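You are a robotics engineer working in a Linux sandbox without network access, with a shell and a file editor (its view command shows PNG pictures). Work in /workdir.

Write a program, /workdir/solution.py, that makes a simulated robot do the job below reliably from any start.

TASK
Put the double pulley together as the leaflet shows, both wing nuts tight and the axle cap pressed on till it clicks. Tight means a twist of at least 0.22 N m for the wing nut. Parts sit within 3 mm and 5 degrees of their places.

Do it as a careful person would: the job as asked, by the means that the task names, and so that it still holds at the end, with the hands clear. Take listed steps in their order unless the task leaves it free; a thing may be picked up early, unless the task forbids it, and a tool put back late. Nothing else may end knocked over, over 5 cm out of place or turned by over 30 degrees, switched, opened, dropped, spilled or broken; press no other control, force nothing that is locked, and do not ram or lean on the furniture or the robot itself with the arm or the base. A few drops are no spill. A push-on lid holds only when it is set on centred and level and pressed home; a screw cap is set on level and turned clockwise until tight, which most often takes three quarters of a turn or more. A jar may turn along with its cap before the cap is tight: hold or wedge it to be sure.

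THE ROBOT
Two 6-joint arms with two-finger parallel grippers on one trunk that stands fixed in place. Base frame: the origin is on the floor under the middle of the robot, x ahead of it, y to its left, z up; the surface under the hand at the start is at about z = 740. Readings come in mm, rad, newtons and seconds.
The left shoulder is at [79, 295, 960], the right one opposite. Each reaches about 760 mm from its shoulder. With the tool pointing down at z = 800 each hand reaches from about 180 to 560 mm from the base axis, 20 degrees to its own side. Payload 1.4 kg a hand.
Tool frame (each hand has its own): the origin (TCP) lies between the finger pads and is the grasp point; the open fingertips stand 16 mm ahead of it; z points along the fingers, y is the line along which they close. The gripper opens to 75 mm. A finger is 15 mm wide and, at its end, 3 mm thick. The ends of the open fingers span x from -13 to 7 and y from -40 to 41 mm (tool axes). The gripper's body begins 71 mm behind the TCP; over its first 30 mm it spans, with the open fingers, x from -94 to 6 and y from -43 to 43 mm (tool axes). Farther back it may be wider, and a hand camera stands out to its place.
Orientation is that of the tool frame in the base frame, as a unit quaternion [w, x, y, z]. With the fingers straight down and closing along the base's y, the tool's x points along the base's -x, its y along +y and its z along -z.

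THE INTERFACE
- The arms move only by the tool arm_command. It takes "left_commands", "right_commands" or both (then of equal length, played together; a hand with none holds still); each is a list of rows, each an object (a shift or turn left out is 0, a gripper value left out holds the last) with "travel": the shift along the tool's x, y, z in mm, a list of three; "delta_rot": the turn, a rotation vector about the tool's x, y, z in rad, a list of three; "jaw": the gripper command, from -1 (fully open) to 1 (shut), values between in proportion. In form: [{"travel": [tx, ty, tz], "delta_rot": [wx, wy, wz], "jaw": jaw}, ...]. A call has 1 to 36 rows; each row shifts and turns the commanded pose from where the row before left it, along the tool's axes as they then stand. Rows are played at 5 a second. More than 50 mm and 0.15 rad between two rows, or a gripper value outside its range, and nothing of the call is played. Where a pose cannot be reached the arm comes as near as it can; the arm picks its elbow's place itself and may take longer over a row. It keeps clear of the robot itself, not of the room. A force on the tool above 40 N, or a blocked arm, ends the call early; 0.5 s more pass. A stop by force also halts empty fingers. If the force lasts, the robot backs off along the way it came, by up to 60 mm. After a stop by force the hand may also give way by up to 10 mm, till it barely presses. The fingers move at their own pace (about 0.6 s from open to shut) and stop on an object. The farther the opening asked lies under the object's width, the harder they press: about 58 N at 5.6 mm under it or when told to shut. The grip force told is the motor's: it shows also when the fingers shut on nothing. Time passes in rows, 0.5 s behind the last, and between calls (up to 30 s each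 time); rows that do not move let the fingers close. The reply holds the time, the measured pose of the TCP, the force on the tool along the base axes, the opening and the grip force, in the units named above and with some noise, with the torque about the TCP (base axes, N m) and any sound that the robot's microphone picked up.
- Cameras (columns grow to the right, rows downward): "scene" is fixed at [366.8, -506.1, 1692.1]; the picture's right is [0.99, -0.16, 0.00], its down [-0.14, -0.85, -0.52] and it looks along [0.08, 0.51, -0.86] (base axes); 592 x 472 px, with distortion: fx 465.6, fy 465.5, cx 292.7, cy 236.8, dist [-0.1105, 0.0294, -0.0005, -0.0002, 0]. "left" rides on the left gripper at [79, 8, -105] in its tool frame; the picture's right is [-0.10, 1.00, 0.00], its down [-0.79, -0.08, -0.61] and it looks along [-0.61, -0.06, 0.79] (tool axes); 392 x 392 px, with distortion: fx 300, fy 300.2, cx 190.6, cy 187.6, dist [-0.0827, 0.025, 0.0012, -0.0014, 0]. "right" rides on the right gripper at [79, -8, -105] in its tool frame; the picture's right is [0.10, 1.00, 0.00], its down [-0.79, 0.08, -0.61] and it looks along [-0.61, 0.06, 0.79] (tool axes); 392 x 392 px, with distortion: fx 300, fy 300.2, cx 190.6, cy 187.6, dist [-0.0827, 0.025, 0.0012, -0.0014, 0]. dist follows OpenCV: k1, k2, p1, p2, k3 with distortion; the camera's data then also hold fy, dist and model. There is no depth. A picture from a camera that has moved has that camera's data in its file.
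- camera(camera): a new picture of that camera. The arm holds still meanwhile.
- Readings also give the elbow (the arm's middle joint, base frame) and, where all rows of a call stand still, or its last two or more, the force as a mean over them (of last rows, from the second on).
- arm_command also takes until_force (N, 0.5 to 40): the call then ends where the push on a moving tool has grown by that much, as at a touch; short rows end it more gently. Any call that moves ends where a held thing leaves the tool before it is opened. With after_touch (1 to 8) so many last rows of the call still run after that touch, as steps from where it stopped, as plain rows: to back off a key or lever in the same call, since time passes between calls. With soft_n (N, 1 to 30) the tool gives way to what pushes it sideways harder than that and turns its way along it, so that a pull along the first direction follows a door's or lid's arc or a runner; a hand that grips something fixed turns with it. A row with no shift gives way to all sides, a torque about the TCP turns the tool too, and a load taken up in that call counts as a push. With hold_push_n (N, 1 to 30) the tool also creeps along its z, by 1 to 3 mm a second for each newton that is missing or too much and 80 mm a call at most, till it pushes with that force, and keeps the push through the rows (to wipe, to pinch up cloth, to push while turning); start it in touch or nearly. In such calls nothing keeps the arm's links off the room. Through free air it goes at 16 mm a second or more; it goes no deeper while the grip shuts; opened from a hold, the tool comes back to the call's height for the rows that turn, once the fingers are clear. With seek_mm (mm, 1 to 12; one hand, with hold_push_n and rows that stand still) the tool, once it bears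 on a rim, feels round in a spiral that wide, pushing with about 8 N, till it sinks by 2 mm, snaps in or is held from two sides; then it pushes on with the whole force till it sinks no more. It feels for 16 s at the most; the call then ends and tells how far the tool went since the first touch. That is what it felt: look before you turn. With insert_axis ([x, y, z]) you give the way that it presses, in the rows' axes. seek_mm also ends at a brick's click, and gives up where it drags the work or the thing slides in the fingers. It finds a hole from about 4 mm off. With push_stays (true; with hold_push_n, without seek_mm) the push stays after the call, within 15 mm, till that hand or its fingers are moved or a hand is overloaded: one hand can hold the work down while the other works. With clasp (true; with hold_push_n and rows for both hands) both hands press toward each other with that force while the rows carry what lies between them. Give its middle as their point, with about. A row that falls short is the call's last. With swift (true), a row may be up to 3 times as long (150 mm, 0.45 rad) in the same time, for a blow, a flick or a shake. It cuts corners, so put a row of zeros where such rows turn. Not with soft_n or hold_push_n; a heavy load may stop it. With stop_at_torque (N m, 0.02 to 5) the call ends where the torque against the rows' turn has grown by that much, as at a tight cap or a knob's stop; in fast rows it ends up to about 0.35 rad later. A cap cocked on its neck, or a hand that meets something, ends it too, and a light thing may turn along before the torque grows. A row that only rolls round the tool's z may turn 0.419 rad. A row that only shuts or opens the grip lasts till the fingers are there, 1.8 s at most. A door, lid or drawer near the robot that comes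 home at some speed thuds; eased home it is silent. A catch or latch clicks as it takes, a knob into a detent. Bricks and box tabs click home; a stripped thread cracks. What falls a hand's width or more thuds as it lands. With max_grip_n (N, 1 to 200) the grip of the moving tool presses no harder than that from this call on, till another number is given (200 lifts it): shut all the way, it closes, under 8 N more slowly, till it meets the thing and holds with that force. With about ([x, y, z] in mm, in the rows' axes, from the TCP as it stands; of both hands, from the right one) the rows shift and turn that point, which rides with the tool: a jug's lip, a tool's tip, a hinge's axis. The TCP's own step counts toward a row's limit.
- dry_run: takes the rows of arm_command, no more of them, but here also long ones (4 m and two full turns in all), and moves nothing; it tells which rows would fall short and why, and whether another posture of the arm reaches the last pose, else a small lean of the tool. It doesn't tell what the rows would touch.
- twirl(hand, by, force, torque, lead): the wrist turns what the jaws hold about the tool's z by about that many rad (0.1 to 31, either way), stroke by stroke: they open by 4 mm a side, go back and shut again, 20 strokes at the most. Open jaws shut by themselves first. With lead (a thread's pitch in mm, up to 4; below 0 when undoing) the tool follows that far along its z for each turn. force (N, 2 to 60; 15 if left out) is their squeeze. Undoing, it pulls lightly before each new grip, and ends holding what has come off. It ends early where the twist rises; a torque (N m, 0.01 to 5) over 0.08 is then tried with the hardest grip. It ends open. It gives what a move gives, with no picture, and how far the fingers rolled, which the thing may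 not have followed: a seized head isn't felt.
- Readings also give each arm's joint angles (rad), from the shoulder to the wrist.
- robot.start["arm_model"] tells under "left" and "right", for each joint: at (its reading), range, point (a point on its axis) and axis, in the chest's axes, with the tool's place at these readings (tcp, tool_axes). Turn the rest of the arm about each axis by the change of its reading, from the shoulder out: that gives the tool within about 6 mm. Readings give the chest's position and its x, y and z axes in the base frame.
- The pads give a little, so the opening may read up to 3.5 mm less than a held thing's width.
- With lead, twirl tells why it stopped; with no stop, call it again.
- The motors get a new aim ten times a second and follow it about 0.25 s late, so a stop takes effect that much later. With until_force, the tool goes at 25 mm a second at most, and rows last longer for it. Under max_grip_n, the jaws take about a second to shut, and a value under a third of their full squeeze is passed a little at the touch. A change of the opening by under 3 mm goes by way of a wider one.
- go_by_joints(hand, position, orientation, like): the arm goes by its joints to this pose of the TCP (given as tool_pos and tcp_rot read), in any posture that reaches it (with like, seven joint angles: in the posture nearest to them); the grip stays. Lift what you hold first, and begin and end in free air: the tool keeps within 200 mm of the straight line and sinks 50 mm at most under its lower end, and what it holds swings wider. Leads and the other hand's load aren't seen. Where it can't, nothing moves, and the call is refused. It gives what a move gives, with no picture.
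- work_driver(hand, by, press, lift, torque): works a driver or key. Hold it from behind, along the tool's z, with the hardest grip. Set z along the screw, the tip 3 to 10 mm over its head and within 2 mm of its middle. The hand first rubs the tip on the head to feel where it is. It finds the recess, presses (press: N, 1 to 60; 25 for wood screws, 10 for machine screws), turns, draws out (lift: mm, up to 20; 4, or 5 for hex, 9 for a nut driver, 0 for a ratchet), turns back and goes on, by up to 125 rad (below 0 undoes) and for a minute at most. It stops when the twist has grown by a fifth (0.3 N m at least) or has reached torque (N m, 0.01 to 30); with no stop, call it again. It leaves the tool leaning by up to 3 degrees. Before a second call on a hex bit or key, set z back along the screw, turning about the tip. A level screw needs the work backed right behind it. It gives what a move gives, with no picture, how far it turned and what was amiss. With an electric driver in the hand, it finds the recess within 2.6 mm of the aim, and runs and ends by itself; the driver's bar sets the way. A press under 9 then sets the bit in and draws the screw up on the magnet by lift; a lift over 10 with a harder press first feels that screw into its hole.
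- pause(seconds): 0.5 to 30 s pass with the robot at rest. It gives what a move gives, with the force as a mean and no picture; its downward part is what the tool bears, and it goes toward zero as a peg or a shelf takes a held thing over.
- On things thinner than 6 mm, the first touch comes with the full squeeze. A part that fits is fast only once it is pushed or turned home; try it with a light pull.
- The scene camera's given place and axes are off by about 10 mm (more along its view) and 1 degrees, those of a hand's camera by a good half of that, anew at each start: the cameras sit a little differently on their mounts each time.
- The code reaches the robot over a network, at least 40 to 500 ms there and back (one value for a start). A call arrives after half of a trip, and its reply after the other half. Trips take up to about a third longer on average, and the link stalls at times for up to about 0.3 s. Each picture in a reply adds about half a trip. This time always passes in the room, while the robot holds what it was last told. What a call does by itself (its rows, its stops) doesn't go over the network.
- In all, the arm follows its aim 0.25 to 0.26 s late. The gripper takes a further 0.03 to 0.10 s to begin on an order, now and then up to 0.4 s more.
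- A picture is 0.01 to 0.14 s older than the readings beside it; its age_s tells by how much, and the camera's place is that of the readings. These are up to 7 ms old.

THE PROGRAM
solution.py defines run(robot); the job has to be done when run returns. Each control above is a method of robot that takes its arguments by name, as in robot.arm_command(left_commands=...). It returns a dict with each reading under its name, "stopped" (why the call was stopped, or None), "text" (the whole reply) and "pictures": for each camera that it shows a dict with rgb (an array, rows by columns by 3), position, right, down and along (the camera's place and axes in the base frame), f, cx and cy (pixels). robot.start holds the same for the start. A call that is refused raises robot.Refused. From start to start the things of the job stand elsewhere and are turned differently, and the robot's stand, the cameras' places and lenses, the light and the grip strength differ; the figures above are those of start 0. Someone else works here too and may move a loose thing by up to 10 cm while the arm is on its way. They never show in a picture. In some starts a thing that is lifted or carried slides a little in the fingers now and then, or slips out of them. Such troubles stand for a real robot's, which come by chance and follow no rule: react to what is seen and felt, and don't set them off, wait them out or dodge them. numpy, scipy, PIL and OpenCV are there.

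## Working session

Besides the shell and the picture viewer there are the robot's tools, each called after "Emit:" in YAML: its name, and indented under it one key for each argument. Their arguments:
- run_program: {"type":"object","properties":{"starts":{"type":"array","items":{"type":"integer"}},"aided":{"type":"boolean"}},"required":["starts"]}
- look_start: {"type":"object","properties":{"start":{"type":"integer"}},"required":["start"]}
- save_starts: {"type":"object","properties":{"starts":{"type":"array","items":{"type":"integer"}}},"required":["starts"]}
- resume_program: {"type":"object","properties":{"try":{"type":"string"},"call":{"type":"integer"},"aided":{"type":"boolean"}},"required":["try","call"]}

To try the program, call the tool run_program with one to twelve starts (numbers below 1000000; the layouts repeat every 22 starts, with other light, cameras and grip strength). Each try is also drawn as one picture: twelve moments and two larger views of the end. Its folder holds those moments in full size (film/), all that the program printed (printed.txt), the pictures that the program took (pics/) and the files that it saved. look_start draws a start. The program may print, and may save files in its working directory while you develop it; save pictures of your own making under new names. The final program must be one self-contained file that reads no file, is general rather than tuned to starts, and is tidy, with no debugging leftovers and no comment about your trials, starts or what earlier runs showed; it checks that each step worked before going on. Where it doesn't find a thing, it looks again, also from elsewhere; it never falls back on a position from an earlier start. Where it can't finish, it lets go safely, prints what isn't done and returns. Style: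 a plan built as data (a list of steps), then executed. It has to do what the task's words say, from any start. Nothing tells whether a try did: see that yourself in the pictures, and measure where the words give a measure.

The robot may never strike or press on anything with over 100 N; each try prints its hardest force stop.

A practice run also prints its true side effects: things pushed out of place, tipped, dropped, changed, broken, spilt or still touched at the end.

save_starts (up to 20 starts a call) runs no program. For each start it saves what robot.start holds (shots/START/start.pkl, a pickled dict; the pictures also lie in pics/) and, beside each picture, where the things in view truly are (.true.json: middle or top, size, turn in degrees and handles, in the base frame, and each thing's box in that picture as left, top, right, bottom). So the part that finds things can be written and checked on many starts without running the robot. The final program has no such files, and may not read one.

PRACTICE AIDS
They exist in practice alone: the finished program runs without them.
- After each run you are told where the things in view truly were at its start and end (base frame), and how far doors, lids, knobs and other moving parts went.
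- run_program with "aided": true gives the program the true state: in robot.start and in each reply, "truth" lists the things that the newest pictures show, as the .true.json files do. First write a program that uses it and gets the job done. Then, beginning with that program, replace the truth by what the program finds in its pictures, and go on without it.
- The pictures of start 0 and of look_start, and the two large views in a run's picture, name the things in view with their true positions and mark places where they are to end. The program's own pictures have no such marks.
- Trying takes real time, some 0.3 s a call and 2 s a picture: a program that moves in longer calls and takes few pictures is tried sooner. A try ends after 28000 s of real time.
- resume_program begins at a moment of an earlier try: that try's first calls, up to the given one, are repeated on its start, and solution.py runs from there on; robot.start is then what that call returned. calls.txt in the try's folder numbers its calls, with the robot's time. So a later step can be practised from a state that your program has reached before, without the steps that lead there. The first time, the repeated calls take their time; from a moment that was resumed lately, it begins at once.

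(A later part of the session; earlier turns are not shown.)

```bash
cd /workdir; cat src/c_view.py src/cc_shapes.py
```

```text
# --------------------------------------------------------------------------- pictures

class View:
    """A picture of a hand's camera, with the means to go between pixels and places."""

    def __init__(self, arm, picture, joints):
        self.arm, self.joints, self.opening = arm, joints, arm.opening
        self.rgb = np.asarray(picture["rgb"])
        self.focal = np.array([picture["f"], picture.get("fy", picture["f"])])
        self.centre = np.array([picture["cx"], picture["cy"]])
        self.distortion = np.array(picture.get("dist", np.zeros(5)), float)
        self.relocate()

    def relocate(self):
        """Takes up the arm's present calibration."""
        self.tool = Pose(*self.arm.true_tool(self.joints))
        self.camera = self.tool @ self.arm.true_mount

    def pixels(self, points):
        seen = (np.asarray(points, float) - self.camera.p) @ self.camera.R
        x, y = np.moveaxis(np.clip(seen[..., :2] / np.maximum(seen[..., 2:], 1e-3), -1.5, 1.5), -1, 0)
        k1, k2, p1, p2, _ = self.distortion
        r = x * x + y * y
        radial = 1 + k1 * r + k2 * r * r
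        return np.stack([x * radial + 2 * p1 * x * y + p2 * (r + 2 * x * x),
                         y * radial + 2 * p2 * x * y + p1 * (r + 2 * y * y)], -1) * self.focal + self.centre

    def sights(self, pixels):
        """Directions, in the camera's axes, in which these pixels look."""
        pixels = np.asarray(pixels, float)
        flat = cv2.undistortPoints(((pixels - self.centre) / self.focal).reshape(-1, 1, 2), np.eye(3), self.distortion)
        return np.c_[flat[:, 0], np.ones(len(flat))].reshape(pixels.shape[:-1] + (3,))

    def lift(self, pixels, z):
        """Where the lines of sight through these pixels meet the level z."""
        rays = self.sights(pixels) @ self.camera.R.T
        return self.camera.p + rays * ((z - self.camera.p[2]) / rays[..., 2:])

    def sample(self, points):
        pixels = self.pixels(points).astype(np.float32)
        seen = cv2.remap(self.rgb.astype(np.float32), pixels.reshape(-1, pixels.shape[-2], 2), None,
                         cv2.INTER_CUBIC, borderMode=cv2.BORDER_REPLICATE)
        return seen.clip(0).reshape(pixels.shape[:-1] + (3,))

    def colours(self, points):
        """The picture's colours at these places, on a logarithmic scale that has the table's wood at zero."""
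        return np.log(self.sample(points) + 8) - self.arm.wood

    def shows(self, points):
        """Whether places are in the picture and not behind the hand's own fingers."""
        pixels = self.pixels(points)
        inside = (pixels > 1).all(-1) & (pixels < np.array(self.rgb.shape[1::-1]) - 2).all(-1)
        eye = self.arm.true_mount.p
        x, y, z = np.moveaxis(self.tool.inverse()(points) - eye, -1, 0)
        x, z = np.minimum(x, -1e-3), np.maximum(z, 1e-3)
        enter = (7.5 - eye[0]) / x
        leave = np.minimum((TIP + 0.5 - eye[2]) / z, (eye[0] - eye[2] + 22) / (z - x))
        depth = TIP - eye[2] - enter * z
        thickness = 4.5 + np.maximum(0.25 * depth, 0.5 * depth - 4)
        finger = ((enter < np.minimum(leave, 1)) & (np.abs(eye[1] + leave * y) > self.opening / 2 - 0.7)
                  & (np.abs(eye[1] + enter * y) < self.opening / 2 + thickness))
        return inside & ~finger & (depth < 72)

    def steepness(self, points):
        """Sine of the angle at which the camera looks down on places, and their distance."""
        ray = self.camera.p - points
        distance = np.linalg.norm(ray, axis=-1)
        return ray[..., 2] / distance, distance


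def level_grid(centre, half, step=1.0):
    """Places on a level square; rows go along y, columns along x."""
    offsets = np.arange(-half, half + step / 2, step)
    return centre + np.stack([*np.meshgrid(offsets, offsets), np.zeros((len(offsets),) * 2)], -1)


def wood_colour(views):
    """The table's colour in one camera's pictures."""
    colours = np.log(np.concatenate([view.rgb[:230:4, ::4].reshape(-1, 3) for view in views]) + 8.0)
    warmth = colours[:, 0] - colours[:, 2]
    low, high = np.percentile(warmth, [50, 80])
    return np.median(colours[(warmth >= low) & (warmth <= high)], 0)


def tones(colours):
    """Brightness, greyness, redness and yellowness of colours; all are zero for the wood."""
    red, green, blue = np.moveaxis(colours, -1, 0)
    return colours.mean(-1), blue - red, red - green, green - blue


def blend(views, points):
    """The colours at places, taken mostly from the views that see them steeply and from near."""
    total, weights = np.zeros(points.shape), np.full(points.shape[:-1], 1e-12)
    for view in views:
        steep, distance = view.steepness(points)
        weight = (200 * steep ** 3 / distance) ** 2 * view.shows(points)
        if weight.any():
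            total += weight[..., None] * view.colours(points)
            weights += weight
    return total / weights[..., None]


# --------------------------------------------------------------------------- the parts' shapes

TABLE, TRAY_FLOOR, TRAY_RIM, RAILS = 740.0, 744.0, 754.0, 758.0
TRAY_HALF = np.array([120.0, 130.0])
BORE, POST, POST_SPACING = 4.15, 4.0, 50.0        # radii of the holes and the posts
POST_TOP = {-1: 52.0, 0: 48.0, 1: 52.0}
GOOD_FIT, SURE_FIT = 0.33, 0.45                   # strengths of outlines that may be there, and that surely are
KIT = {"spacer": 4, "wheel": 2, "eye plate": 1, "cheek plate": 1, "wing nut": 2, "cap": 1}


class Solid:
    """An upright prism over the hull of circles (x, radius) on the x axis, or such a hole."""

    def __init__(self, circles, bottom, top, hole=False):
        self.circles, self.bottom, self.top, self.hole = np.array(circles, float), bottom, top, hole
        x, radius = self.circles.T
        ways = direction(np.linspace(0, 2 * np.pi, 361))
        outermost = np.argmax(ways[:, :1] * x + radius, 1)
        rim = ways * radius[outermost, None] + np.outer(x[outermost], [1, 0, 0])
        along = np.r_[0, np.cumsum(np.linalg.norm(np.diff(rim, axis=0), axis=1))]
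        stops = np.linspace(0, along[-1], int(4 * np.sqrt(along[-1])), endpoint=False)
        self.points = np.array([np.interp(stops, along, column) for column in rim.T]).T
        self.normals = direction(np.interp(stops, along, np.linspace(0, 2 * np.pi, 361)))

    def moved(self, x, z, reverse=False):
        return Solid(self.circles * [-1 if reverse else 1, 1] + [x, 0], self.bottom + z, self.top + z, self.hole)

    def edges(self, eye):
        """Points and level normals of the outline that is seen from the eye."""
        if self.hole:
            return self.points + (self.top + 0.01) * UP, self.normals
        facing = np.sum(self.normals * (eye - self.points), 1) > 0
        points = [self.points + self.top * UP, self.points[facing] + self.bottom * UP]
        normals = [self.normals, self.normals[facing]]
        heights = np.arange(self.bottom + 2, self.top - 1, 2.0)
        for index in np.flatnonzero(facing != np.roll(facing, 1)):
            points.append(self.points[index] + np.outer(heights, UP))
            normals.append(np.tile(self.normals[index], (len(heights), 1)))
        return np.concatenate(points), np.concatenate(normals)

    def hides(self, points, eye):
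        hidden = np.zeros(len(points), bool)
        for z in [] if self.hole else np.linspace(self.bottom, self.top, 2 + int(self.top - self.bottom) // 4):
            crossing = points + (eye - points) * (z - points[:, 2:]) / (eye[2] - points[:, 2:])
            outside = crossing @ self.normals.T - np.sum(self.points * self.normals, 1)
            hidden |= (z >= points[:, 2]) & (outside.max(1) < -0.3)
        return hidden


def disc(radius, bottom, top, x=0.0, hole=False):
    return Solid([(x, radius)], bottom, top, hole)


PLATE = Solid([(-POST_SPACING, 14), (0, 29.5), (POST_SPACING, 14)], 0, 4)
PLATE_HOLES = [disc(BORE, 0, 4, post * POST_SPACING, hole=True) for post in (-1, 0, 1)]
SHAPES = {
    "frame": [PLATE] + [disc(POST, 4, top - 0.6, post * POST_SPACING) for post, top in POST_TOP.items()],
    "cheek plate": [PLATE, *PLATE_HOLES],
    "eye plate": [PLATE, *PLATE_HOLES, disc(14, 0, 4, 74), disc(7.3, 0, 4, 74, hole=True),
                  disc(21, 0, 4, -82), disc(13, 0, 4, -82, hole=True)],
    "spacer": [disc(8, 0, 14), disc(BORE, 0, 14, hole=True)],
    "wheel": [disc(26, 0, 13), disc(BORE, 0, 13, hole=True)],
    "wing nut": [disc(7.9, 0, 11), disc(4, 0, 11, hole=True),
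                 Solid([(-17, 1.7), (-10, 1.7)], 10, 19), Solid([(10, 1.7), (17, 1.7)], 10, 19)],
    "cap": [disc(9, 0, 12)],
}


@dataclass(eq=False)
class Part:
    kind: str
    pose: Pose = None           # of the middle of its underside
    fitted: list = field(default_factory=list)      # solids of the parts that were put on it
    merit: float = 0.0          # how surely it was recognised

    @property
    def solids(self):
        return SHAPES[self.kind] + self.fitted

    def outline(self):
        return self.pose(np.concatenate([solid.points + solid.top * UP for solid in self.solids]))

    def covers(self, place, margin=0.0):
        hull = cv2.convexHull(self.outline()[:, :2].astype(np.float32))
        return cv2.pointPolygonTest(hull, (float(place[0]), float(place[1])), True) > -margin


@dataclass
class Tray:
    pose: Pose                  # of its middle, at the height of its rim

    def rim(self):
        return self.pose(np.r_[rectangle(TRAY_HALF), rectangle(TRAY_HALF - 4)])

    def holds(self, points):
        return (np.abs(self.pose.inverse()(points)[..., :2]) < TRAY_HALF).all(-1)


def visible_edges(view, solids, pose, covers):
    """The edges of solids at a pose that a view shows; covers are other (solids, pose) in the way."""
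    eye = pose.inverse()(view.camera.p)
    edges = [solid.edges(eye) for solid in solids]
    points = pose(np.concatenate([points for points, _ in edges]))
    normals = np.concatenate([normals for _, normals in edges]) @ pose.R.T
    seen = view.shows(points)
    for others, other_pose in [(solids, pose), *covers]:
        to_other = other_pose.inverse()
        for solid in others:
            seen[seen] = ~solid.hides(to_other(points[seen]), to_other(view.camera.p))
    return points[seen], normals[seen]


def edge_strength(view, points, normals, offsets):
    """How much of an edge the picture has at each offset across each edge point, from 0 to 1."""
    colours = view.sample(points[:, None] + normals[:, None] * offsets[:, None])
    blur = 0.3 / (offsets[1] - offsets[0])
    slope = np.linalg.norm(ndimage.gaussian_filter1d(colours, blur, axis=1, order=1), axis=-1) * blur
    slope /= ndimage.gaussian_filter1d(colours.mean(-1), 5 * blur, axis=1) + 25
    return slope / (ndimage.maximum_filter1d(slope, int(12 * blur), axis=1) + 0.04)


def fit_outline(views, solids, pose, reach=4.0, turn=0.0, rise=0.0, covers=()):
    """Slides, turns and raises a shape till its edges lie on those of the views.

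    Returns the pose and the mean strength of the edges there.
    """
    size = max(np.abs(solid.points).max() for solid in solids)
    middle = pose(UP * max(solid.top for solid in solids) / 2)
    ray = (views[0].camera.p - middle) / (views[0].camera.p - middle)[2]
    step, span = 0.1, 1.5 * reach + size * turn + 3
    offsets = np.arange(-span, span, step)
    strengths, effects = [np.zeros((1, len(offsets)))], [np.zeros((1, 4))]
    for view in views:
        points, normals = visible_edges(view, solids, pose, covers)
        if len(points):
            strengths.append(edge_strength(view, points, normals, offsets))
            sight = (view.camera.p - points) / (view.camera.p - points)[:, 2:]
            effects.append(np.c_[normals[:, :2], np.cross(points - pose.p, normals)[:, 2] / size,
                                 np.sum(normals * (ray - sight), 1)])
    strengths, effects = np.concatenate(strengths), np.concatenate(effects)
    limits, best = np.array([reach, reach, turn * size, rise]), np.zeros(4)
    rows = np.arange(len(effects))
    for pitch, extent in (([0.5, 0.5, 0.6, 1.5], limits), ([0.2, 0.2, 0.2, 0.5], [0.6, 0.6, 0.6, 1.5]),
                          ([0.05, 0.05, 0.07, 0.2], [0.2, 0.2, 0.21, 0.6])):
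        ranges = [np.arange(-round(e / p), round(e / p) + 1) * p * (limit > 0) for p, e, limit in zip(pitch, extent, limits)]
        trials = best + np.stack(np.meshgrid(*map(np.unique, ranges)), -1).reshape(-1, 4)
        trials[:, 3] = trials[:, 3].clip(-rise, rise)
        scores = np.concatenate([
            strengths[rows, np.rint((part @ effects.T + span) / step).astype(int).clip(0, len(offsets) - 1)].mean(1)
            for part in np.array_split(trials, len(trials) // 2000 + 1)])
        best = trials[np.argmax(scores)]
    return Pose(pose.p + at_height(best, 0) + best[3] * ray, spin(2, best[2] / size) @ pose.R), scores.max()
```

```bash
cd /workdir; cat src/d_find.py src/e_calibrate.py src/f_grasp.py
```

```text
# --------------------------------------------------------------------------- finding things

BORE_LEVEL = 756.0              # about the height of the holes of parts that lie about
TABLE_EDGE = 212.0              # nearer than this stands the robot itself
AROUND = direction(np.arange(32) * np.pi / 16)


def survey_grid(view):
    """A level grid over what a view sees of the table, and where on it the view is good."""
    grid = level_grid(at_height(view.lift([view.centre[0], 110], BORE_LEVEL), BORE_LEVEL), 260)
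    steep, distance = view.steepness(grid)
    return grid, view.shows(grid) & (steep > 0.45) & (distance < 400)


def ring_offsets(radius, count=12):
    return np.round(radius * direction(np.arange(count) * 2 * np.pi / count)[:, 1::-1]).astype(int)


def peaks(score, least, spacing=9):
    return map(tuple, np.argwhere((score == ndimage.maximum_filter(score, spacing)) & (score > least)))


def centre_bore(view, place):
    """Centres on a dark hole. Gives its place, its radius and how far from round it is."""
    radii = np.arange(1.5, 6.6, 0.1)
    shape = np.c_[AROUND[:, :2], np.ones(len(AROUND))]
    place, spoke = np.array(place, float), np.arange(len(AROUND))
    for _ in range(4):
        light = np.exp(view.colours(place + AROUND[:, None] * radii[:, None]).max(-1))
        half = (light[:, :8].mean() + light[:, 38:48].mean(1)) / 2
        index = np.argmax(light > half[:, None], 1).clip(1)
        before, after = light[spoke, index - 1], light[spoke, index]
        edge = radii[index - 1] + 0.1 * np.clip((half - before) / (after - before + 1e-6), 0, 1)
        fit = np.linalg.lstsq(shape, edge, rcond=None)[0]
        place[:2] += fit[:2]
    return place, fit[2], np.std(edge - shape @ fit)


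def bore_kind(view, place):
    """The kind of part that a hole belongs to, told by the colours on rings round it."""
    light, grey, red, yellow = tones(view.colours(place + AROUND * np.array([6.3, 10, 12, 20, 32])[:, None, None]))
    step = np.median(light[1]) - np.median(light[0])
    if np.median(red[:2] - yellow[:2].clip(0)) > 0.2:
        return "cheek plate"
    if np.ptp(np.percentile(light[1], [15, 85])) < 0.35:
        if np.percentile(light[3], 25) > np.percentile(light[4], 75) + 0.12 and step > -0.05:
            return "wheel"
        if abs(step) < 0.1 and np.median(yellow[0]) < 0.1:
            return "eye plate"
    return "spacer" if np.percentile(yellow[:3], 94) > 0.17 else "wing nut"


@dataclass
class Sighting:
    """A part's hole in one view."""
    view: View
    kind: str
    pixel: np.ndarray

    def place(self, z=BORE_LEVEL):
        return self.view.lift(self.pixel, z)


def bores_in(view):
    grid, good = survey_grid(view)
    light = view.colours(grid).max(-1)
    sharp = cv2.GaussianBlur(light, (0, 0), 0.7)
    rim = np.min([np.roll(sharp, offset, (0, 1)) for offset in ring_offsets(6)], 0)
    score = (rim - cv2.GaussianBlur(light, (0, 0), 1.2)) * ndimage.binary_erosion(good, iterations=7)
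    found = []
    for at in peaks(score, 0.35):
        place, radius, unround = centre_bore(view, grid[at])
        if unround < 0.35 and 2.9 < radius < 5.1:
            found.append(Sighting(view, bore_kind(view, place), view.pixels(place)))
    return found


def groups_of(sightings, gate):
    """Sorts sightings into groups whose lines of sight meet in one hole."""
    groups, tracks = [], []
    for sighting in sorted(sightings, key=lambda s: s.view.steepness(s.place())[1]):
        track = sighting.place(np.arange(748.0, 765.0, 2.0)[:, None])
        distances = [apart(track, others).mean(0).min() for others in tracks]
        if min(distances, default=gate) < gate:
            groups[np.argmin(distances)].append(sighting)
            tracks[np.argmin(distances)].append(track)
        else:
            groups.append([sighting])
            tracks.append([track])
    return groups


def kind_of(group):
    return max((sighting.kind for sighting in group), key=[sighting.kind for sighting in group].count)


def place_of(group, z=BORE_LEVEL):
    places = [sighting.place(z) for sighting in group]
    return np.average(places, 0, [sighting.view.steepness(place)[1] ** -4 for sighting, place in zip(group, places)])


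class TableMap:
    """The table from above, put together from the views of a survey, and the things on it."""

    STEP = 2.0

    def __init__(self, views):
        self.views = views
        x, y = np.meshgrid(np.arange(170, 800, self.STEP), np.arange(-640, 641, self.STEP), indexing="ij")
        self.grid = np.stack([x, y, np.full(x.shape, TABLE + 7)], -1)
        self.light, self.grey, self.red, self.yellow = tones(cv2.GaussianBlur(blend(views, self.grid), (0, 0), 0.7))
        self.trays = self.find_trays()

    def patches(self, mask, width, smallest, largest):
        """The places of each patch of a mask that is that wide, and of an area between two bounds."""
        brush = cv2.getStructuringElement(cv2.MORPH_ELLIPSE, (int(width / self.STEP) | 1,) * 2)
        labels, count = ndimage.label(cv2.morphologyEx(ndimage.binary_fill_holes(mask).astype(np.uint8), cv2.MORPH_OPEN, brush))
        patches = [self.grid[labels == label] for label in range(1, count + 1)]
        return [patch for patch in patches if smallest < len(patch) * self.STEP ** 2 < largest]

    def find_trays(self):
        trays = []
        for patch in self.patches(self.grey > 0.3, 80, 0.8 * 4 * TRAY_HALF.prod(), 1.4 * 4 * TRAY_HALF.prod()):
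            middle, size, angle = cv2.minAreaRect(patch[:, :2].astype(np.float32))
            guess = Pose(at_height(middle, TRAY_RIM), spin(2, (angle + 90 * (size[0] > size[1])) * DEG))
            if max(size) < 2 * TRAY_HALF.max() + 60:
                trays.append(self.fit_tray(guess))
        return trays

    def fit_tray(self, guess):
        """Shifts and turns a tray till it is greyest just inside its rim and least so just outside."""
        inside, outside = (np.concatenate([rectangle(TRAY_HALF + sign * gap) for gap in (1, 4, 8)]) for sign in (-1, 1))

        def contrast(pose):
            cells = (pose(np.array([inside, outside])) - self.grid[0, 0])[..., :2] / self.STEP
            grey = ndimage.map_coordinates(self.grey, cells.transpose(2, 0, 1), order=1).clip(0.1, 0.5)
            return np.mean(grey[0] - grey[1])

        guess = max((guess, guess @ Pose(np.zeros(3), spin(2, np.pi / 2))), key=contrast)
        for pitch in (6, 3, 1.5, 0.7):
            guess = max((Pose(guess.p + [x, y, 0], spin(2, turn / 130) @ guess.R)
                         for x, y, turn in product(np.arange(-2, 3) * pitch, repeat=3)), key=contrast)
        return Tray(guess)

    def floor(self, place):
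        return TRAY_FLOOR if any(tray.holds(place) for tray in self.trays) else TABLE

    def rest(self, kind, place):
        """The height at which a part lies when it is laid out."""
        floor = self.floor(place)
        return RAILS if "plate" in kind and floor > TABLE else floor

    def best_fit(self, part, guesses, reach=3.0, turn=0.0, credit=0.0):
        """The part at the guess that fits the nearest views best, in a list that is empty if none fits."""
        fits = [(None, 0.0)]
        for guess in guesses:
            outline = replace(part, pose=guess).outline()
            worth = np.array([np.divide(*view.steepness(guess.p)) * view.shows(outline).mean() ** 2 for view in self.views])
            views = [self.views[index] for index in np.argsort(-worth)[:3] if worth[index] >= 0.8 * worth.max()]
            fits.append(fit_outline(views, part.solids, guess, reach, turn))
        pose, strength = max(fits, key=lambda fit: fit[1])
        return [replace(part, pose=pose, merit=strength + credit)] if strength > GOOD_FIT else []

    def plate_guesses(self, groups):
        for z in (TABLE, RAILS):
            for a, b in permutations([place_of(group, z + 4) for group in groups], 2):
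                for first, second in ((-1, 0), (0, 1), (-1, 1)):
                    if abs(apart(a, b) - (second - first) * POST_SPACING) < 4:
                        middle = a - first * (b - a) / (second - first)
                        yield Pose(at_height(middle, max(z, self.floor(middle))), spin(2, bearing(b - a)))

    def bored_parts(self):
        """The parts that lie with their holes up."""
        groups, parts = groups_of([sighting for view in self.views for sighting in bores_in(view)], 8), []
        for kind in ("eye plate", "cheek plate"):
            guesses = distinct(self.plate_guesses([group for group in groups if kind_of(group) == kind]))
            parts += self.best_fit(Part(kind), guesses, turn=2 * DEG, credit=0.2)
        for group in sorted(groups, key=len, reverse=True):
            kind, floor = kind_of(group), self.floor(place_of(group))
            place = at_height(place_of(group, floor + SHAPES[kind][0].top), floor)
            if "plate" not in kind and not any(part.covers(place, 4) for part in parts):
                turns = np.arange(0, 180, 12 if kind == "wing nut" else 180) * DEG
                parts += self.best_fit(Part(kind), [Pose(place, spin(2, turn)) for turn in turns],
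                                       reach=2.0, credit=0.05 * min(len(group), 4))
        return parts

    def pulley_guesses(self, others):
        for patch in self.patches((self.red > 0.25) | (self.grey > 0.3), 16, 2500, 15000):
            middle = patch.mean(0)
            along = np.linalg.svd(patch - middle, full_matrices=False)[2][0]
            if not any(part.covers(middle) for part in others):
                yield from (Pose(at_height(middle, TABLE), spin(2, bearing(way))) for way in (along, -along))

    def caps(self, others):
        """What looks like the cap: dark round spots that are neither coloured nor on other parts."""
        around = np.percentile([np.roll(self.light, offset, (0, 1)) for offset in ring_offsets(18 / self.STEP)], 30, axis=0)
        darkness = (around - cv2.GaussianBlur(self.light, (0, 0), 2)) * (self.yellow < 0.1) * (self.red < 0.1)
        found = []
        for at in peaks(darkness, 0.5):
            spot = at_height(self.grid[at], self.floor(self.grid[at]))
            if spot[0] > TABLE_EDGE and not any(part.covers(spot, 6) for part in others):
                shaded = any(part.covers(spot, 25) for part in others if "plate" in part.kind)
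                found += self.best_fit(Part("cap"), [Pose(spot)], 4, credit=0.5 * min(darkness[at] - 0.7, 0.5) - 0.2 * shaded)
        return found

    def parts(self, pulley):
        """The pulley as it stands so far, if it is found, and all loose parts."""
        loose = self.bored_parts()
        found = self.best_fit(pulley, [pulley.pose] if pulley.pose else [], 5, 4 * DEG)
        found = found or self.best_fit(pulley, self.pulley_guesses(loose), 8, 8 * DEG)
        loose = [part for part in loose if not any(whole.covers(part.pose.p) for whole in found)]
        return found, loose + self.caps(found + loose)


# --------------------------------------------------------------------------- calibration

SWING_PLAY = 0.1 * DEG          # backlash of the first joint, which the readings do not show


def fingertip_sights(views):
    """The directions in which a camera sees its hand's two open fingertips."""
    light = np.percentile([view.rgb.mean(2) for view in views], 75, axis=0).astype(np.float32)
    view, found = views[0], []
    for guess in view.pixels(view.tool(OPEN_TIPS)):
        left, top = (guess - [35, 40]).astype(int)
        patch = cv2.resize(light[top:top + 95, left:left + 70], None, fx=4, fy=4, interpolation=cv2.INTER_CUBIC)
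        labels, _ = ndimage.label(patch < (np.percentile(patch, 5) + np.median(patch[:60])) / 2)
        rows, columns = np.nonzero(labels == np.bincount(labels[-1][labels[-1] > 0]).argmax())
        end = rows[12]
        found.append([left + (columns[rows < end + 8].mean() - 1.5) / 4, top + (end - 1.5) / 4])
    return view.sights(found)


def misses(points, sights):
    """Picture errors, in pixels, of points that are given in a camera's axes."""
    return 300 * (points[:, :2] / points[:, 2:] - sights[:, :2])


def calibrate_camera(arm, tips):
    def residuals(scores):
        arm.set_errors(scores)
        return np.r_[scores, misses(arm.true_mount.inverse()(OPEN_TIPS), tips).ravel() / 0.3]
    arm.set_errors(least_squares(residuals, arm.scores, rounds=3))


def calibrate_wrist(arm, sightings):
    """Tries zero points for the wrist's joints, and keeps those at which the views agree best."""
    joints = np.array([s.view.joints for s in sightings])
    rays = np.array([s.view.sights(s.pixel) for s in sightings]) @ arm.true_mount.R.T
    kinds = np.array([s.kind for s in sightings])

    def agreement(wrist):
        arm.set_errors(np.r_[arm.scores[:3], wrist, arm.scores[6:]])
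        place, axes = arm.true_tool(joints)
        eye, ray = place + axes @ arm.true_mount.p, np.einsum("nij,nj->ni", axes, rays)
        spots = eye + ray * (BORE_LEVEL - eye[:, 2:]) / ray[:, 2:]
        return np.sum(np.exp(-(apart(spots[:, None], spots) / 10) ** 2) * (kinds[:, None] == kinds))

    steps = np.linspace(-2.5, 2.5, 13)
    agreement(max(np.stack(np.meshgrid(steps, steps, steps), -1).reshape(-1, 3), key=agreement))


def adjust(arms, tips, groups, heights):
    """Bundle adjustment of both arms' errors and of the places of the groups of sightings.

    heights holds an expected height and its spread for each group. Returns the places.
    """
    views = list({id(s.view): s.view for group in groups for s in group}.values())
    expected, spread = np.array(heights).T
    data = []
    for arm in arms:
        own = [(index, s) for index, group in enumerate(groups) for s in group if s.view.arm is arm]
        data.append((arm, np.array([index for index, _ in own], int),
                     np.array([views.index(s.view) for _, s in own], int),
                     np.array([s.view.joints for _, s in own]).reshape(-1, 6),
                     np.array([s.view.sights(s.pixel) for _, s in own]).reshape(-1, 3)))
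    cuts = np.cumsum([ERROR_COUNT, ERROR_COUNT, len(views)])

    def errors(x):
        *scores, play, places = np.split(x, cuts)
        seen, others = [], [*scores, play, (places[2::3] - expected) / spread]
        for own_scores, (arm, thing, view, joints, sights) in zip(scores, data):
            arm.set_errors(own_scores)
            tool, axes = arm.true_tool(joints + np.outer(play[view], [SWING_PLAY, 0, 0, 0, 0, 0]))
            to_camera = arm.true_mount.inverse()
            seen.append(misses(to_camera(np.einsum("ni,nij->nj", places.reshape(-1, 3)[thing] - tool, axes)), sights))
            others.append(misses(to_camera(OPEN_TIPS), tips[arm.name]).ravel() / 0.3)
        return np.concatenate(seen), np.concatenate(others)

    def residuals(x):
        seen, others = errors(x)
        return np.r_[(seen * weights[:, None]).ravel(), others]

    x = np.r_[arms[0].scores, arms[1].scores, np.zeros(len(views)),
              np.ravel([np.median([s.place(z) for s in group], 0) for group, z in zip(groups, expected)])]
    for scale in (12, 6, 3, 1.5, 1, 1):
        weights = 2 / np.hypot(1, np.linalg.norm(errors(x)[0], axis=1) / scale)
        x = least_squares(residuals, x)
    errors(x)
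    return x[cuts[-1]:].reshape(-1, 3)


def calibrate(arms, views):
    """Works out both arms' errors from the holes that the views of a survey show."""

    def sightings(arms):
        for view in views:
            view.relocate()
        return [sighting for view in views if view.arm in arms for sighting in bores_in(view)]

    tips = {}
    for arm in arms:
        own = [view for view in views if view.arm is arm]
        arm.wood, tips[arm.name] = wood_colour(own), fingertip_sights(own)
        calibrate_camera(arm, tips[arm.name])
        calibrate_wrist(arm, sightings([arm]))
    for gate in (20, 8):
        groups = groups_of(sightings(arms), gate)
        adjust(arms, tips, groups, [(BORE_LEVEL, 4.0)] * len(groups))
    groups = [group for group in groups_of(sightings(arms), 6) if len(group) > 1]
    table = TableMap(views)
    adjust(arms, tips, groups, [(table.rest(kind_of(group), place_of(group)) + SHAPES[kind_of(group)][0].top, 0.6)
                                for group in groups])
    for view in views:
        view.relocate()


# --------------------------------------------------------------------------- choosing grasps

@dataclass(frozen=True)
class Grip:
    width: float                # across which the fingers close
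    tip: float                  # height of the fingertips over the part's underside
    lengthwise: bool = False    # the pads must lie along the part's length


GRIPS = {
    "frame": Grip(8, 24), "spacer": Grip(16, 0), "wheel": Grip(52, 0), "cap": Grip(18, 0),
    "wing nut": Grip(16, 0, True), "eye plate": Grip(59, -6, True), "cheek plate": Grip(59, -6, True),
}
CAMERA_BODY, CAMERA_SIZE = np.array([81.5, 0.0, -128.0]), 22.0
LEANS = np.array([0, 6, 11, 18, 25, 32, 38, 43, 47, 51]) * DEG
SLIGHT_LEAN = 12 * DEG
RELEASE = 12.0                  # by how much the fingers open to let go


def clearance(tool, width, opening, obstacles):
    """Roughly how far the fingers and the camera stay from obstacles, given by their top edges."""
    local = tool.inverse()(obstacles)
    x, y, z = local.T
    up = TIP - z
    outside = opening / 2 + 3 + np.maximum(0.28 * up, 0.42 * up - 10)
    fingers = np.max([x - 7, (z - 22 - x) * 0.7, -up, (np.abs(y) - outside) * 0.9, width / 2 - 3 - np.abs(y)], 0)
    return min(fingers.min(), np.linalg.norm(local - CAMERA_BODY, axis=1).min() - CAMERA_SIZE)


@dataclass
class Grasp:
    arm: Arm
    held: Pose                  # the part, seen from the tool
    width: float
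    opening: float              # of the fingers on their way down
    makeshift: bool             # good enough to shift the part, but not to fit it
    cost: float

    def tool_for(self, pose):
        return pose @ self.held.inverse()

    def cost_at(self, pose, obstacles):
        """What speaks against setting the part down at a pose."""
        return grasp_cost(self.arm, self.tool_for(pose), self.width, self.width + RELEASE, obstacles)


def grasp_cost(arm, tool, width, opening, obstacles):
    """Small for a tool pose that is well within reach and clear of other things."""
    room = arm.room(tool)
    if room < 0:
        return np.inf
    tight = max(0.0, 5 - clearance(tool, width, opening, obstacles))
    return 0.06 * tight ** 2 + 2 * max(0.0, 0.2 - room)


def approaches(part, outward):
    """Headings, leans and side leans from which a part can be gripped, and how askew it then lies."""
    headings = outward + np.arange(-110, 111, 10) * DEG
    if not GRIPS[part.kind].lengthwise:
        return [(heading, lean, 0, 0) for heading in headings for lean in LEANS]
    ways = [(part.pose.yaw + turn, lean, side * DEG, 0) for turn in (0, np.pi) for lean in LEANS
            for side in ((0,) if part.kind == "wing nut" else (0, 5, -5, 10, -10))]
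    if part.kind == "wing nut":
        ways += [(heading, lean, 0, abs(wrapped(heading - part.pose.yaw, np.pi)))
                 for heading in headings for lean in LEANS[LEANS > SLIGHT_LEAN]]
    return ways


def grasps(arms, part, obstacles):
    """The ways to take hold of a part, the best one first."""
    grip, found = GRIPS[part.kind], []
    for arm in arms:
        outward = arm.bearing_of(part.pose.p)
        for heading, lean, side, skew in approaches(part, outward):
            axes = attitude(heading, lean) @ spin(0, side)
            height = grip.tip + TIP * np.cos(lean) + 6.5 * np.sin(lean)
            effort = 2 * (lean + abs(side)) + (lean > SLIGHT_LEAN) + skew + 0.1 * abs(wrapped(heading - outward))
            for spare, depth, penalty in ((18, 0.6, 0), (10, 0.6, 0.15), (18, 1.05, 0.5)):
                tool = Pose(part.pose.p + height * UP - depth * TIP * at_height(axes[:, 2], 0), axes)
                opening = min(FULL_OPENING, max(grip.width, 38 * np.sin(skew)) + spare)
                cost = grasp_cost(arm, tool, grip.width, opening, obstacles) + effort + penalty + apart(tool.p, arm.base.p) / 1000
                if cost < np.inf:
                    found.append(Grasp(arm, tool.inverse() @ part.pose, grip.width, opening, lean > SLIGHT_LEAN, cost))
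    return sorted(found, key=lambda grasp: grasp.cost)
```

```bash
cd /workdir; cat src/g_handle.py
```

```text
# --------------------------------------------------------------------------- handling parts

WORK_SPOT, WORK_HALF = np.array([290.0, 0.0, TABLE]), np.array([58.0, 132.0])
HOVER = 32.0                    # height over a grasp from which the part is looked at
TAP_OFFSETS = [np.zeros(3)] * 2 + [radius * direction(2.4 * count) for count, radius in enumerate(np.linspace(0.8, 2.2, 9))]

# Each hand's views of the table: swing toward the middle, distance from the arm's base,
# height, turn of the camera toward the middle, and lean of the fingers.
SURVEY = [
    (-50, 320, 860, 45, 0), (-30, 440, 900, 85, 0), (-20, 540, 860, 85, 20), (-10, 500, 860, 85, 20),
    (0, 500, 860, 85, 20), (10, 540, 860, 85, 20), (30, 540, 900, 85, 20), (40, 380, 900, 85, 0),
    (10, 380, 900, 85, 0), (-10, 320, 900, 85, 0), (-20, 220, 900, 0, 0), (-20, 440, 900, 0, 38),
    (-10, 540, 900, 0, 38), (10, 540, 900, 0, 38), (15, 400, 900, 0, 0), (50, 330, 890, 0, 0),
    (40, 260, 900, -45, 0), (30, 380, 860, -85, 0), (20, 540, 860, -85, 20), (-20, 500, 900, -85, 20),
    (0, 320, 900, -85, 0), (-30, 320, 900, -85, 0),
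]


def turn_range(part):
    return 0.0 if part.kind in ("spacer", "wheel", "cap") else 5 * DEG


def in_work_area(points, margin=0.0):
    return (np.abs(points - WORK_SPOT)[..., :2] < WORK_HALF + margin).all(-1)


class Handling:
    """The two arms, what is known of the table, and the skills to shift parts on it."""

    def __init__(self, robot):
        self.arms = [Arm(robot, name) for name in ("left", "right")]
        self.pulley, self.loose, self.trays = Part("frame"), [], []
        self.wanted = Counter(KIT)          # the parts that are still to be fitted
        self.snags, self.duds = [], []      # where the fingers met something, and where they found nothing
        self.carried = None                 # the part that is being carried, and its grasp
        self.seat = None                    # the place on the frame to which the present step has brought a part
        self.surveys = 0

    def other(self, arm):
        return self.arms[arm is self.arms[0]]

    def obstacles(self, *but):
        return np.concatenate([part.outline() for part in [self.pulley, *self.loose] if part not in but]
                              + [tray.rim() for tray in self.trays] + self.snags + [np.zeros((1, 3))])

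    def survey(self):
        """Looks over the whole table, each time from somewhat other places, and finds what is on it."""
        views, stagger = [], 5 * np.sin(2.4 * self.surveys)
        for arm in self.arms:
            self.other(arm).park()
            arm.rise()
            for swing, out, height, turn, lean in SURVEY:
                swing, turn = -arm.side * DEG * np.array([swing + stagger, turn])
                arm.go(Pose(at_height(arm.base.p + out * direction(swing), height), attitude(swing + turn, lean * DEG, swing)),
                       opening=FULL_OPENING)
                views.append(arm.look())
        if not self.surveys:
            calibrate(self.arms, views)
        self.surveys += 1
        table = TableMap(views)
        found, self.loose = table.parts(self.pulley)
        self.trays, self.snags = table.trays, []
        if not found:
            raise Lost("the frame is nowhere to be seen")
        self.pulley = found[0]

    def stock(self, kind):
        """The surest loose parts of a kind, as many as are wanted."""

        def doubt(part):
            return 0.3 * sum(apart(part.pose.p, dud) < 15 for dud in self.duds) - part.merit

        return sorted((part for part in self.loose if part.kind == kind), key=doubt)[:self.wanted[kind]]

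    def choose(self, kind):
        if not self.stock(kind):
            raise Lost(f"no {kind} is to be seen")
        return min(self.stock(kind), key=lambda part: apart(part.pose.p, self.pulley.pose.p) + 1000 * (part.merit < SURE_FIT))

    # Picking up and putting down

    def refit(self, view, part, covers=(), rise=0.0):
        """Corrects a part's pose from a view, searching farther round it if the outline is faint."""

        def fit(guess, reach):
            return fit_outline([view], part.solids, guess, reach, turn_range(part), rise, covers)

        pose, strength = fit(part.pose, 5)
        if strength < SURE_FIT:
            guesses = [pose] + [part.pose + [x, y, 0] for x, y in product(range(-14, 15, 7), repeat=2)]
            pose, strength = fit(max((fit(guess, 4) for guess in guesses), key=lambda found: found[1])[0], 2)
        if strength < GOOD_FIT:
            raise Lost(f"the {part.kind} is not where it was")
        part.pose = pose

    def refit_pulley(self, view, pulley, covers=()):
        pulley.pose = Pose(at_height(pulley.pose.p, TABLE), pulley.pose.R)
        self.refit(view, pulley, covers, rise=1.5)

    def refit_held(self, view, part, grasp):
        part.pose = view.tool @ grasp.held
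        self.refit(view, part, rise=2.0 * (GRIPS[part.kind].tip != 0))
        grasp.held = view.tool.inverse() @ part.pose

    def pick_up(self, part, grasp):
        """Closes the fingers on a part. Tells whether they got down to it."""
        arm, grip = grasp.arm, GRIPS[part.kind]
        self.other(arm).park()
        arm.fly(grasp.tool_for(part.pose) + HOVER * UP, grasp.opening)
        self.duds.append(part.pose.p)
        self.refit(arm.look(), part)
        goal = grasp.tool_for(part.pose)
        on_floor = part.pose.p[2] + grip.tip < TRAY_FLOOR + 2
        for height in (16, 6 - min(grip.tip, 0)) if on_floor else (16, 7, 0):
            arm.steer(goal + height * UP)
        if on_floor:
            arm.touch_down(16)
        short = arm.pose.p[2] - goal.p[2]
        if short > 6.5 - min(grip.tip, 0):
            self.snags.append(arm.pose([[0, side * (grasp.opening / 2 + 2), TIP] for side in (-1, 1)]))
            self.duds.pop()
            return False
        arm.set_jaws(0)
        if not grip.width - 4 < arm.opening < (grip.width + 2 if part.kind != "wing nut" else 40):
            raise Lost(f"the fingers did not close on the {part.kind}")
        self.duds.pop()
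        self.carried, grasp.held = (part, grasp), arm.pose.inverse() @ part.pose
        if on_floor and grip.tip == 0:
            grasp.held.p += arm.pose.R[2] * short
        across = at_height(arm.pose.R[:, 1], 0) @ arm.pose.R
        grasp.held.p -= across * grasp.held.p[1] / across[1]
        return True

    def let_go(self, grasp):
        arm, self.carried = grasp.arm, None
        arm.set_jaws(grasp.width + RELEASE)
        if arm.opening < grasp.width + RELEASE / 3:
            raise Trouble(f"the {arm.name} hand's fingers are hemmed in")
        arm.shift(HOVER * UP, travel=12)

    def put_down(self, part, grasp, pose):
        arm, goal = grasp.arm, grasp.tool_for(pose)
        arm.fly(goal + 25 * UP)
        arm.steer(goal + (7 - min(GRIPS[part.kind].tip, 0)) * UP)
        arm.touch_down(20)
        rest = arm.pose @ grasp.held
        part.pose = Pose(at_height(rest.p, pose.p[2]), spin(2, rest.yaw))
        arm.shift(4 * UP)
        self.let_go(grasp)

    def free_spots(self, part, near, margin):
        """Places on the bare table with room for a part, the one nearest to a place first."""
        spots = np.array([(x, y, TABLE) for x in range(250, 520, 20) for y in range(-420, 421, 20)])
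        room = spatial.cKDTree(self.obstacles(part)[:, :2]).query(spots[:, :2])[0]
        taken = [tray.holds(spots) for tray in self.trays] + [in_work_area(spots, margin - 15), room < margin]
        spots = spots[~np.any(taken, 0)]
        return spots[np.argsort(apart(spots, near))]

    def bring_near(self, part, grasp):
        """Sets a held part down where the same hand can take it again from straight above."""
        arm, obstacles = grasp.arm, self.obstacles(part)
        size = apart(part.outline(), part.pose.p).max()
        for margin in (30, 20, 12):
            for spot in self.free_spots(part, arm.base.p + 380 * direction(-0.3 * arm.side), size + margin):
                ahead = arm.bearing_of(spot) - grasp.tool_for(Pose(spot)).heading
                for turn in (0, 20, -20, 40, -40, 60, -60) if 230 < apart(spot, arm.base.p) < 440 else ():
                    pose = Pose(spot, spin(2, ahead + turn * DEG))
                    if grasp.cost_at(pose, obstacles) < 0.1:
                        return self.put_down(part, grasp, pose)
        raise Trouble(f"there is no room to set the {part.kind} down")

    def take(self, part, makeshift=False):
        """Picks a part up. Unless a makeshift grasp will do, it is brought nearer first if need be."""
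        for _ in range(5):
            found = grasps(self.arms, part, self.obstacles(part))
            if not found:
                self.duds.append(part.pose.p)
                raise Trouble(f"the {part.kind} is out of reach")
            if self.pick_up(part, found[0]):
                if makeshift or not found[0].makeshift:
                    return found[0]
                self.bring_near(part, found[0])
        raise Trouble(f"no good hold was found on the {part.kind}")

    def free_hands(self):
        """Sets down what is still carried, lets go of all else and lifts both hands."""
        for _ in range(3):
            try:
                if self.carried and self.carried[1].arm.opening > 2:
                    self.bring_near(*self.carried)
                self.carried = None
                for arm in self.arms:
                    if not arm.parked:
                        arm.relax()
                        arm.set_jaws(arm.opening + RELEASE)
                        arm.rise()
                return
            except Trouble as trouble:
                print(f"While freeing the hands: {trouble}.")

    # Fitting parts

    def seat_turn(self, part, grasp, post, level):
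        """How a held part is best turned against the frame for the hand to set it on a post."""
        spot, outline = np.array([post * POST_SPACING, 0, level + 2]), self.pulley.outline()
        obstacles = np.r_[self.obstacles(part, self.pulley), outline[apart(outline, self.pulley.pose(spot)) > POST + 1]]

        def cost(turn):
            pose = self.pulley.pose @ Pose(spot, spin(2, turn))
            return 3 * grasp.cost_at(pose, obstacles) + 0.3 * abs(grasp.tool_for(pose).R[:, 0] @ self.pulley.pose.R[:, 0])

        return min(np.arange(0, 360, 180 if "plate" in part.kind else 10) * DEG, key=cost)

    def line_up(self, part, grasp, over, offset):
        """Steers a held part by sight till it hangs just over the posts; over(gap) is the tool's pose for that."""
        arm, blind = grasp.arm, "plate" in part.kind

        def measure():
            view = arm.look()
            self.refit_held(view, part, grasp)
            self.refit_pulley(view, self.pulley, [(part.solids, part.pose)])

        if blind:
            aside = over(0).R[:, 1] * np.sign(over(0).R[0, 1])
            arm.steer(over(18) + 70 * at_height(aside, 0), travel=25)
            measure()
            arm.steer(over(16) + offset, travel=25)
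        else:
            arm.steer(over(12) + offset)
            measure()
        arm.steer(over(6) + offset)
        arm.steer(over(2.5) + offset)
        for _ in range(3):
            if not blind:
                measure()
            if apart(arm.pose.p, over(0).p + offset) < 0.8:
                break
            arm.steer(over(2.5) + offset, level=True)

    def find_post(self, part, grasp, seat, top):
        """Taps a held part on a post till it slides on."""
        arm = grasp.arm

        def over(gap):
            return grasp.tool_for(self.pulley.pose @ Pose(at_height(seat.p, top + gap), seat.R))

        self.seat = seat
        arm.fly(over(26))
        for offset in TAP_OFFSETS:
            self.line_up(part, grasp, over, offset)
            arm.shift(-(arm.pose.p[2] - over(-8).p[2]) * UP, travel=2.5)
            gap = arm.pose.p[2] - over(0).p[2]
            if gap < -3.0:
                self.carried = None
                return
            if GRIPS[part.kind].tip == 0:
                sight = grasp.held.p - arm.true_mount.p
                grasp.held.p += sight * gap / sight[2]
            arm.shift(24 * UP)
        raise Trouble(f"the {part.kind} does not go onto its post")

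    def slide_down(self, part, arm, goal):
        """Lowers a part along its post, and eases it aside where it catches."""
        for count in range(12):
            aside = 1.5 * direction(2.4 * count) * (count > 0)
            free, height = arm.lag(), np.inf
            while goal.p[2] + 2.5 < arm.pose.p[2] < height - 2:
                height = arm.pose.p[2]
                arm.steer(Pose(at_height(goal.p + aside, max(height - 9, goal.p[2])), goal.R), travel=4)
            if arm.pose.p[2] < goal.p[2] + 4 and apart(arm.pose.p, goal.p) < 6:
                return
            arm.shift((arm.lag() - free + 4) * UP)
        raise Trouble(f"the {part.kind} does not go down its post")

    def on_post(self, post, level=0.0):
        return self.pulley.pose([post * POST_SPACING, 0, level])

    def hover(self, post, opening):
        """Brings the nearer hand over a post, ready to look at it, and parks the other."""
        place = self.on_post(post, POST_TOP[0] + HOVER + 8)
        arm = min(self.arms, key=lambda arm: apart(place, arm.base.p))
        self.other(arm).park()
        arm.fly(Pose(place, attitude(0.0)), opening)
        return arm

    def may_be_on(self, kind):
        """Whether an earlier go at the present step took a part to the frame that is no longer lying about."""
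        return self.seat is not None and sum(part.merit > SURE_FIT for part in self.stock(kind)) < self.wanted[kind]

    def sits(self, arm, kind, least):
        """Looks whether a part sits on its seat, and counts it to the pulley if so."""
        solids = [solid.moved(self.seat.p[0], self.seat.p[2], self.seat.R[0, 0] < 0) for solid in SHAPES[kind]]
        view, whole = arm.look(), replace(self.pulley, fitted=self.pulley.fitted + solids)
        self.refit_pulley(view, whole)
        if fit_outline([view], solids, whole.pose, 0.6, covers=[(whole.solids, whole.pose)])[1] < least:
            return False
        self.pulley = whole
        return True

    def slip_on(self, kind, post, level):
        """Slips a part down a post, or a plate down all three, onto what is there already."""
        if not (self.may_be_on(kind) and self.sits(self.hover(post, FULL_OPENING), kind, 0.42)):
            part = self.choose(kind)
            grasp = self.take(part)
            seat = Pose([post * POST_SPACING, 0, level], spin(2, self.seat_turn(part, grasp, post, level)))
            self.find_post(part, grasp, seat, POST_TOP[1 if "plate" in kind else post])
            self.slide_down(part, grasp.arm, grasp.tool_for(self.pulley.pose @ seat) + 2 * UP)
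            self.let_go(grasp)
            self.loose.remove(part)
            if not self.sits(grasp.arm, kind, GOOD_FIT):
                raise Lost(f"the {kind} does not sit in its place")
        self.wanted[kind] -= 1

    def clear_work_area(self):
        """Shifts aside the parts that lie where the frame is to stand."""
        for kind in KIT:
            for part in self.stock(kind):
                if in_work_area(part.outline()).any():
                    self.bring_near(part, self.take(part, makeshift=True))

    def set_out_frame(self):
        """Stands the frame crosswise between the arms."""
        self.clear_work_area()
        frame, obstacles = self.pulley, self.obstacles(self.pulley)
        options = [(grasp, Pose(WORK_SPOT, spin(2, turn * np.pi / 2)))
                   for grasp in grasps(self.arms, frame, obstacles)[:150] for turn in (1, -1)]
        if not options:
            raise Trouble("the frame is out of reach")
        grasp, pose = min(options, key=lambda option: option[0].cost + option[0].cost_at(option[1], obstacles))
        if not self.pick_up(frame, grasp):
            raise Trouble("the fingers did not get down to the frame")
        self.put_down(frame, grasp, pose)
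        self.refit_pulley(grasp.arm.look(), frame)
        if apart(frame.pose.p, pose.p) > 20 or abs(wrapped(frame.pose.yaw - pose.yaw)) > 20 * DEG:
            raise Trouble("the frame did not come to stand where it should")
```

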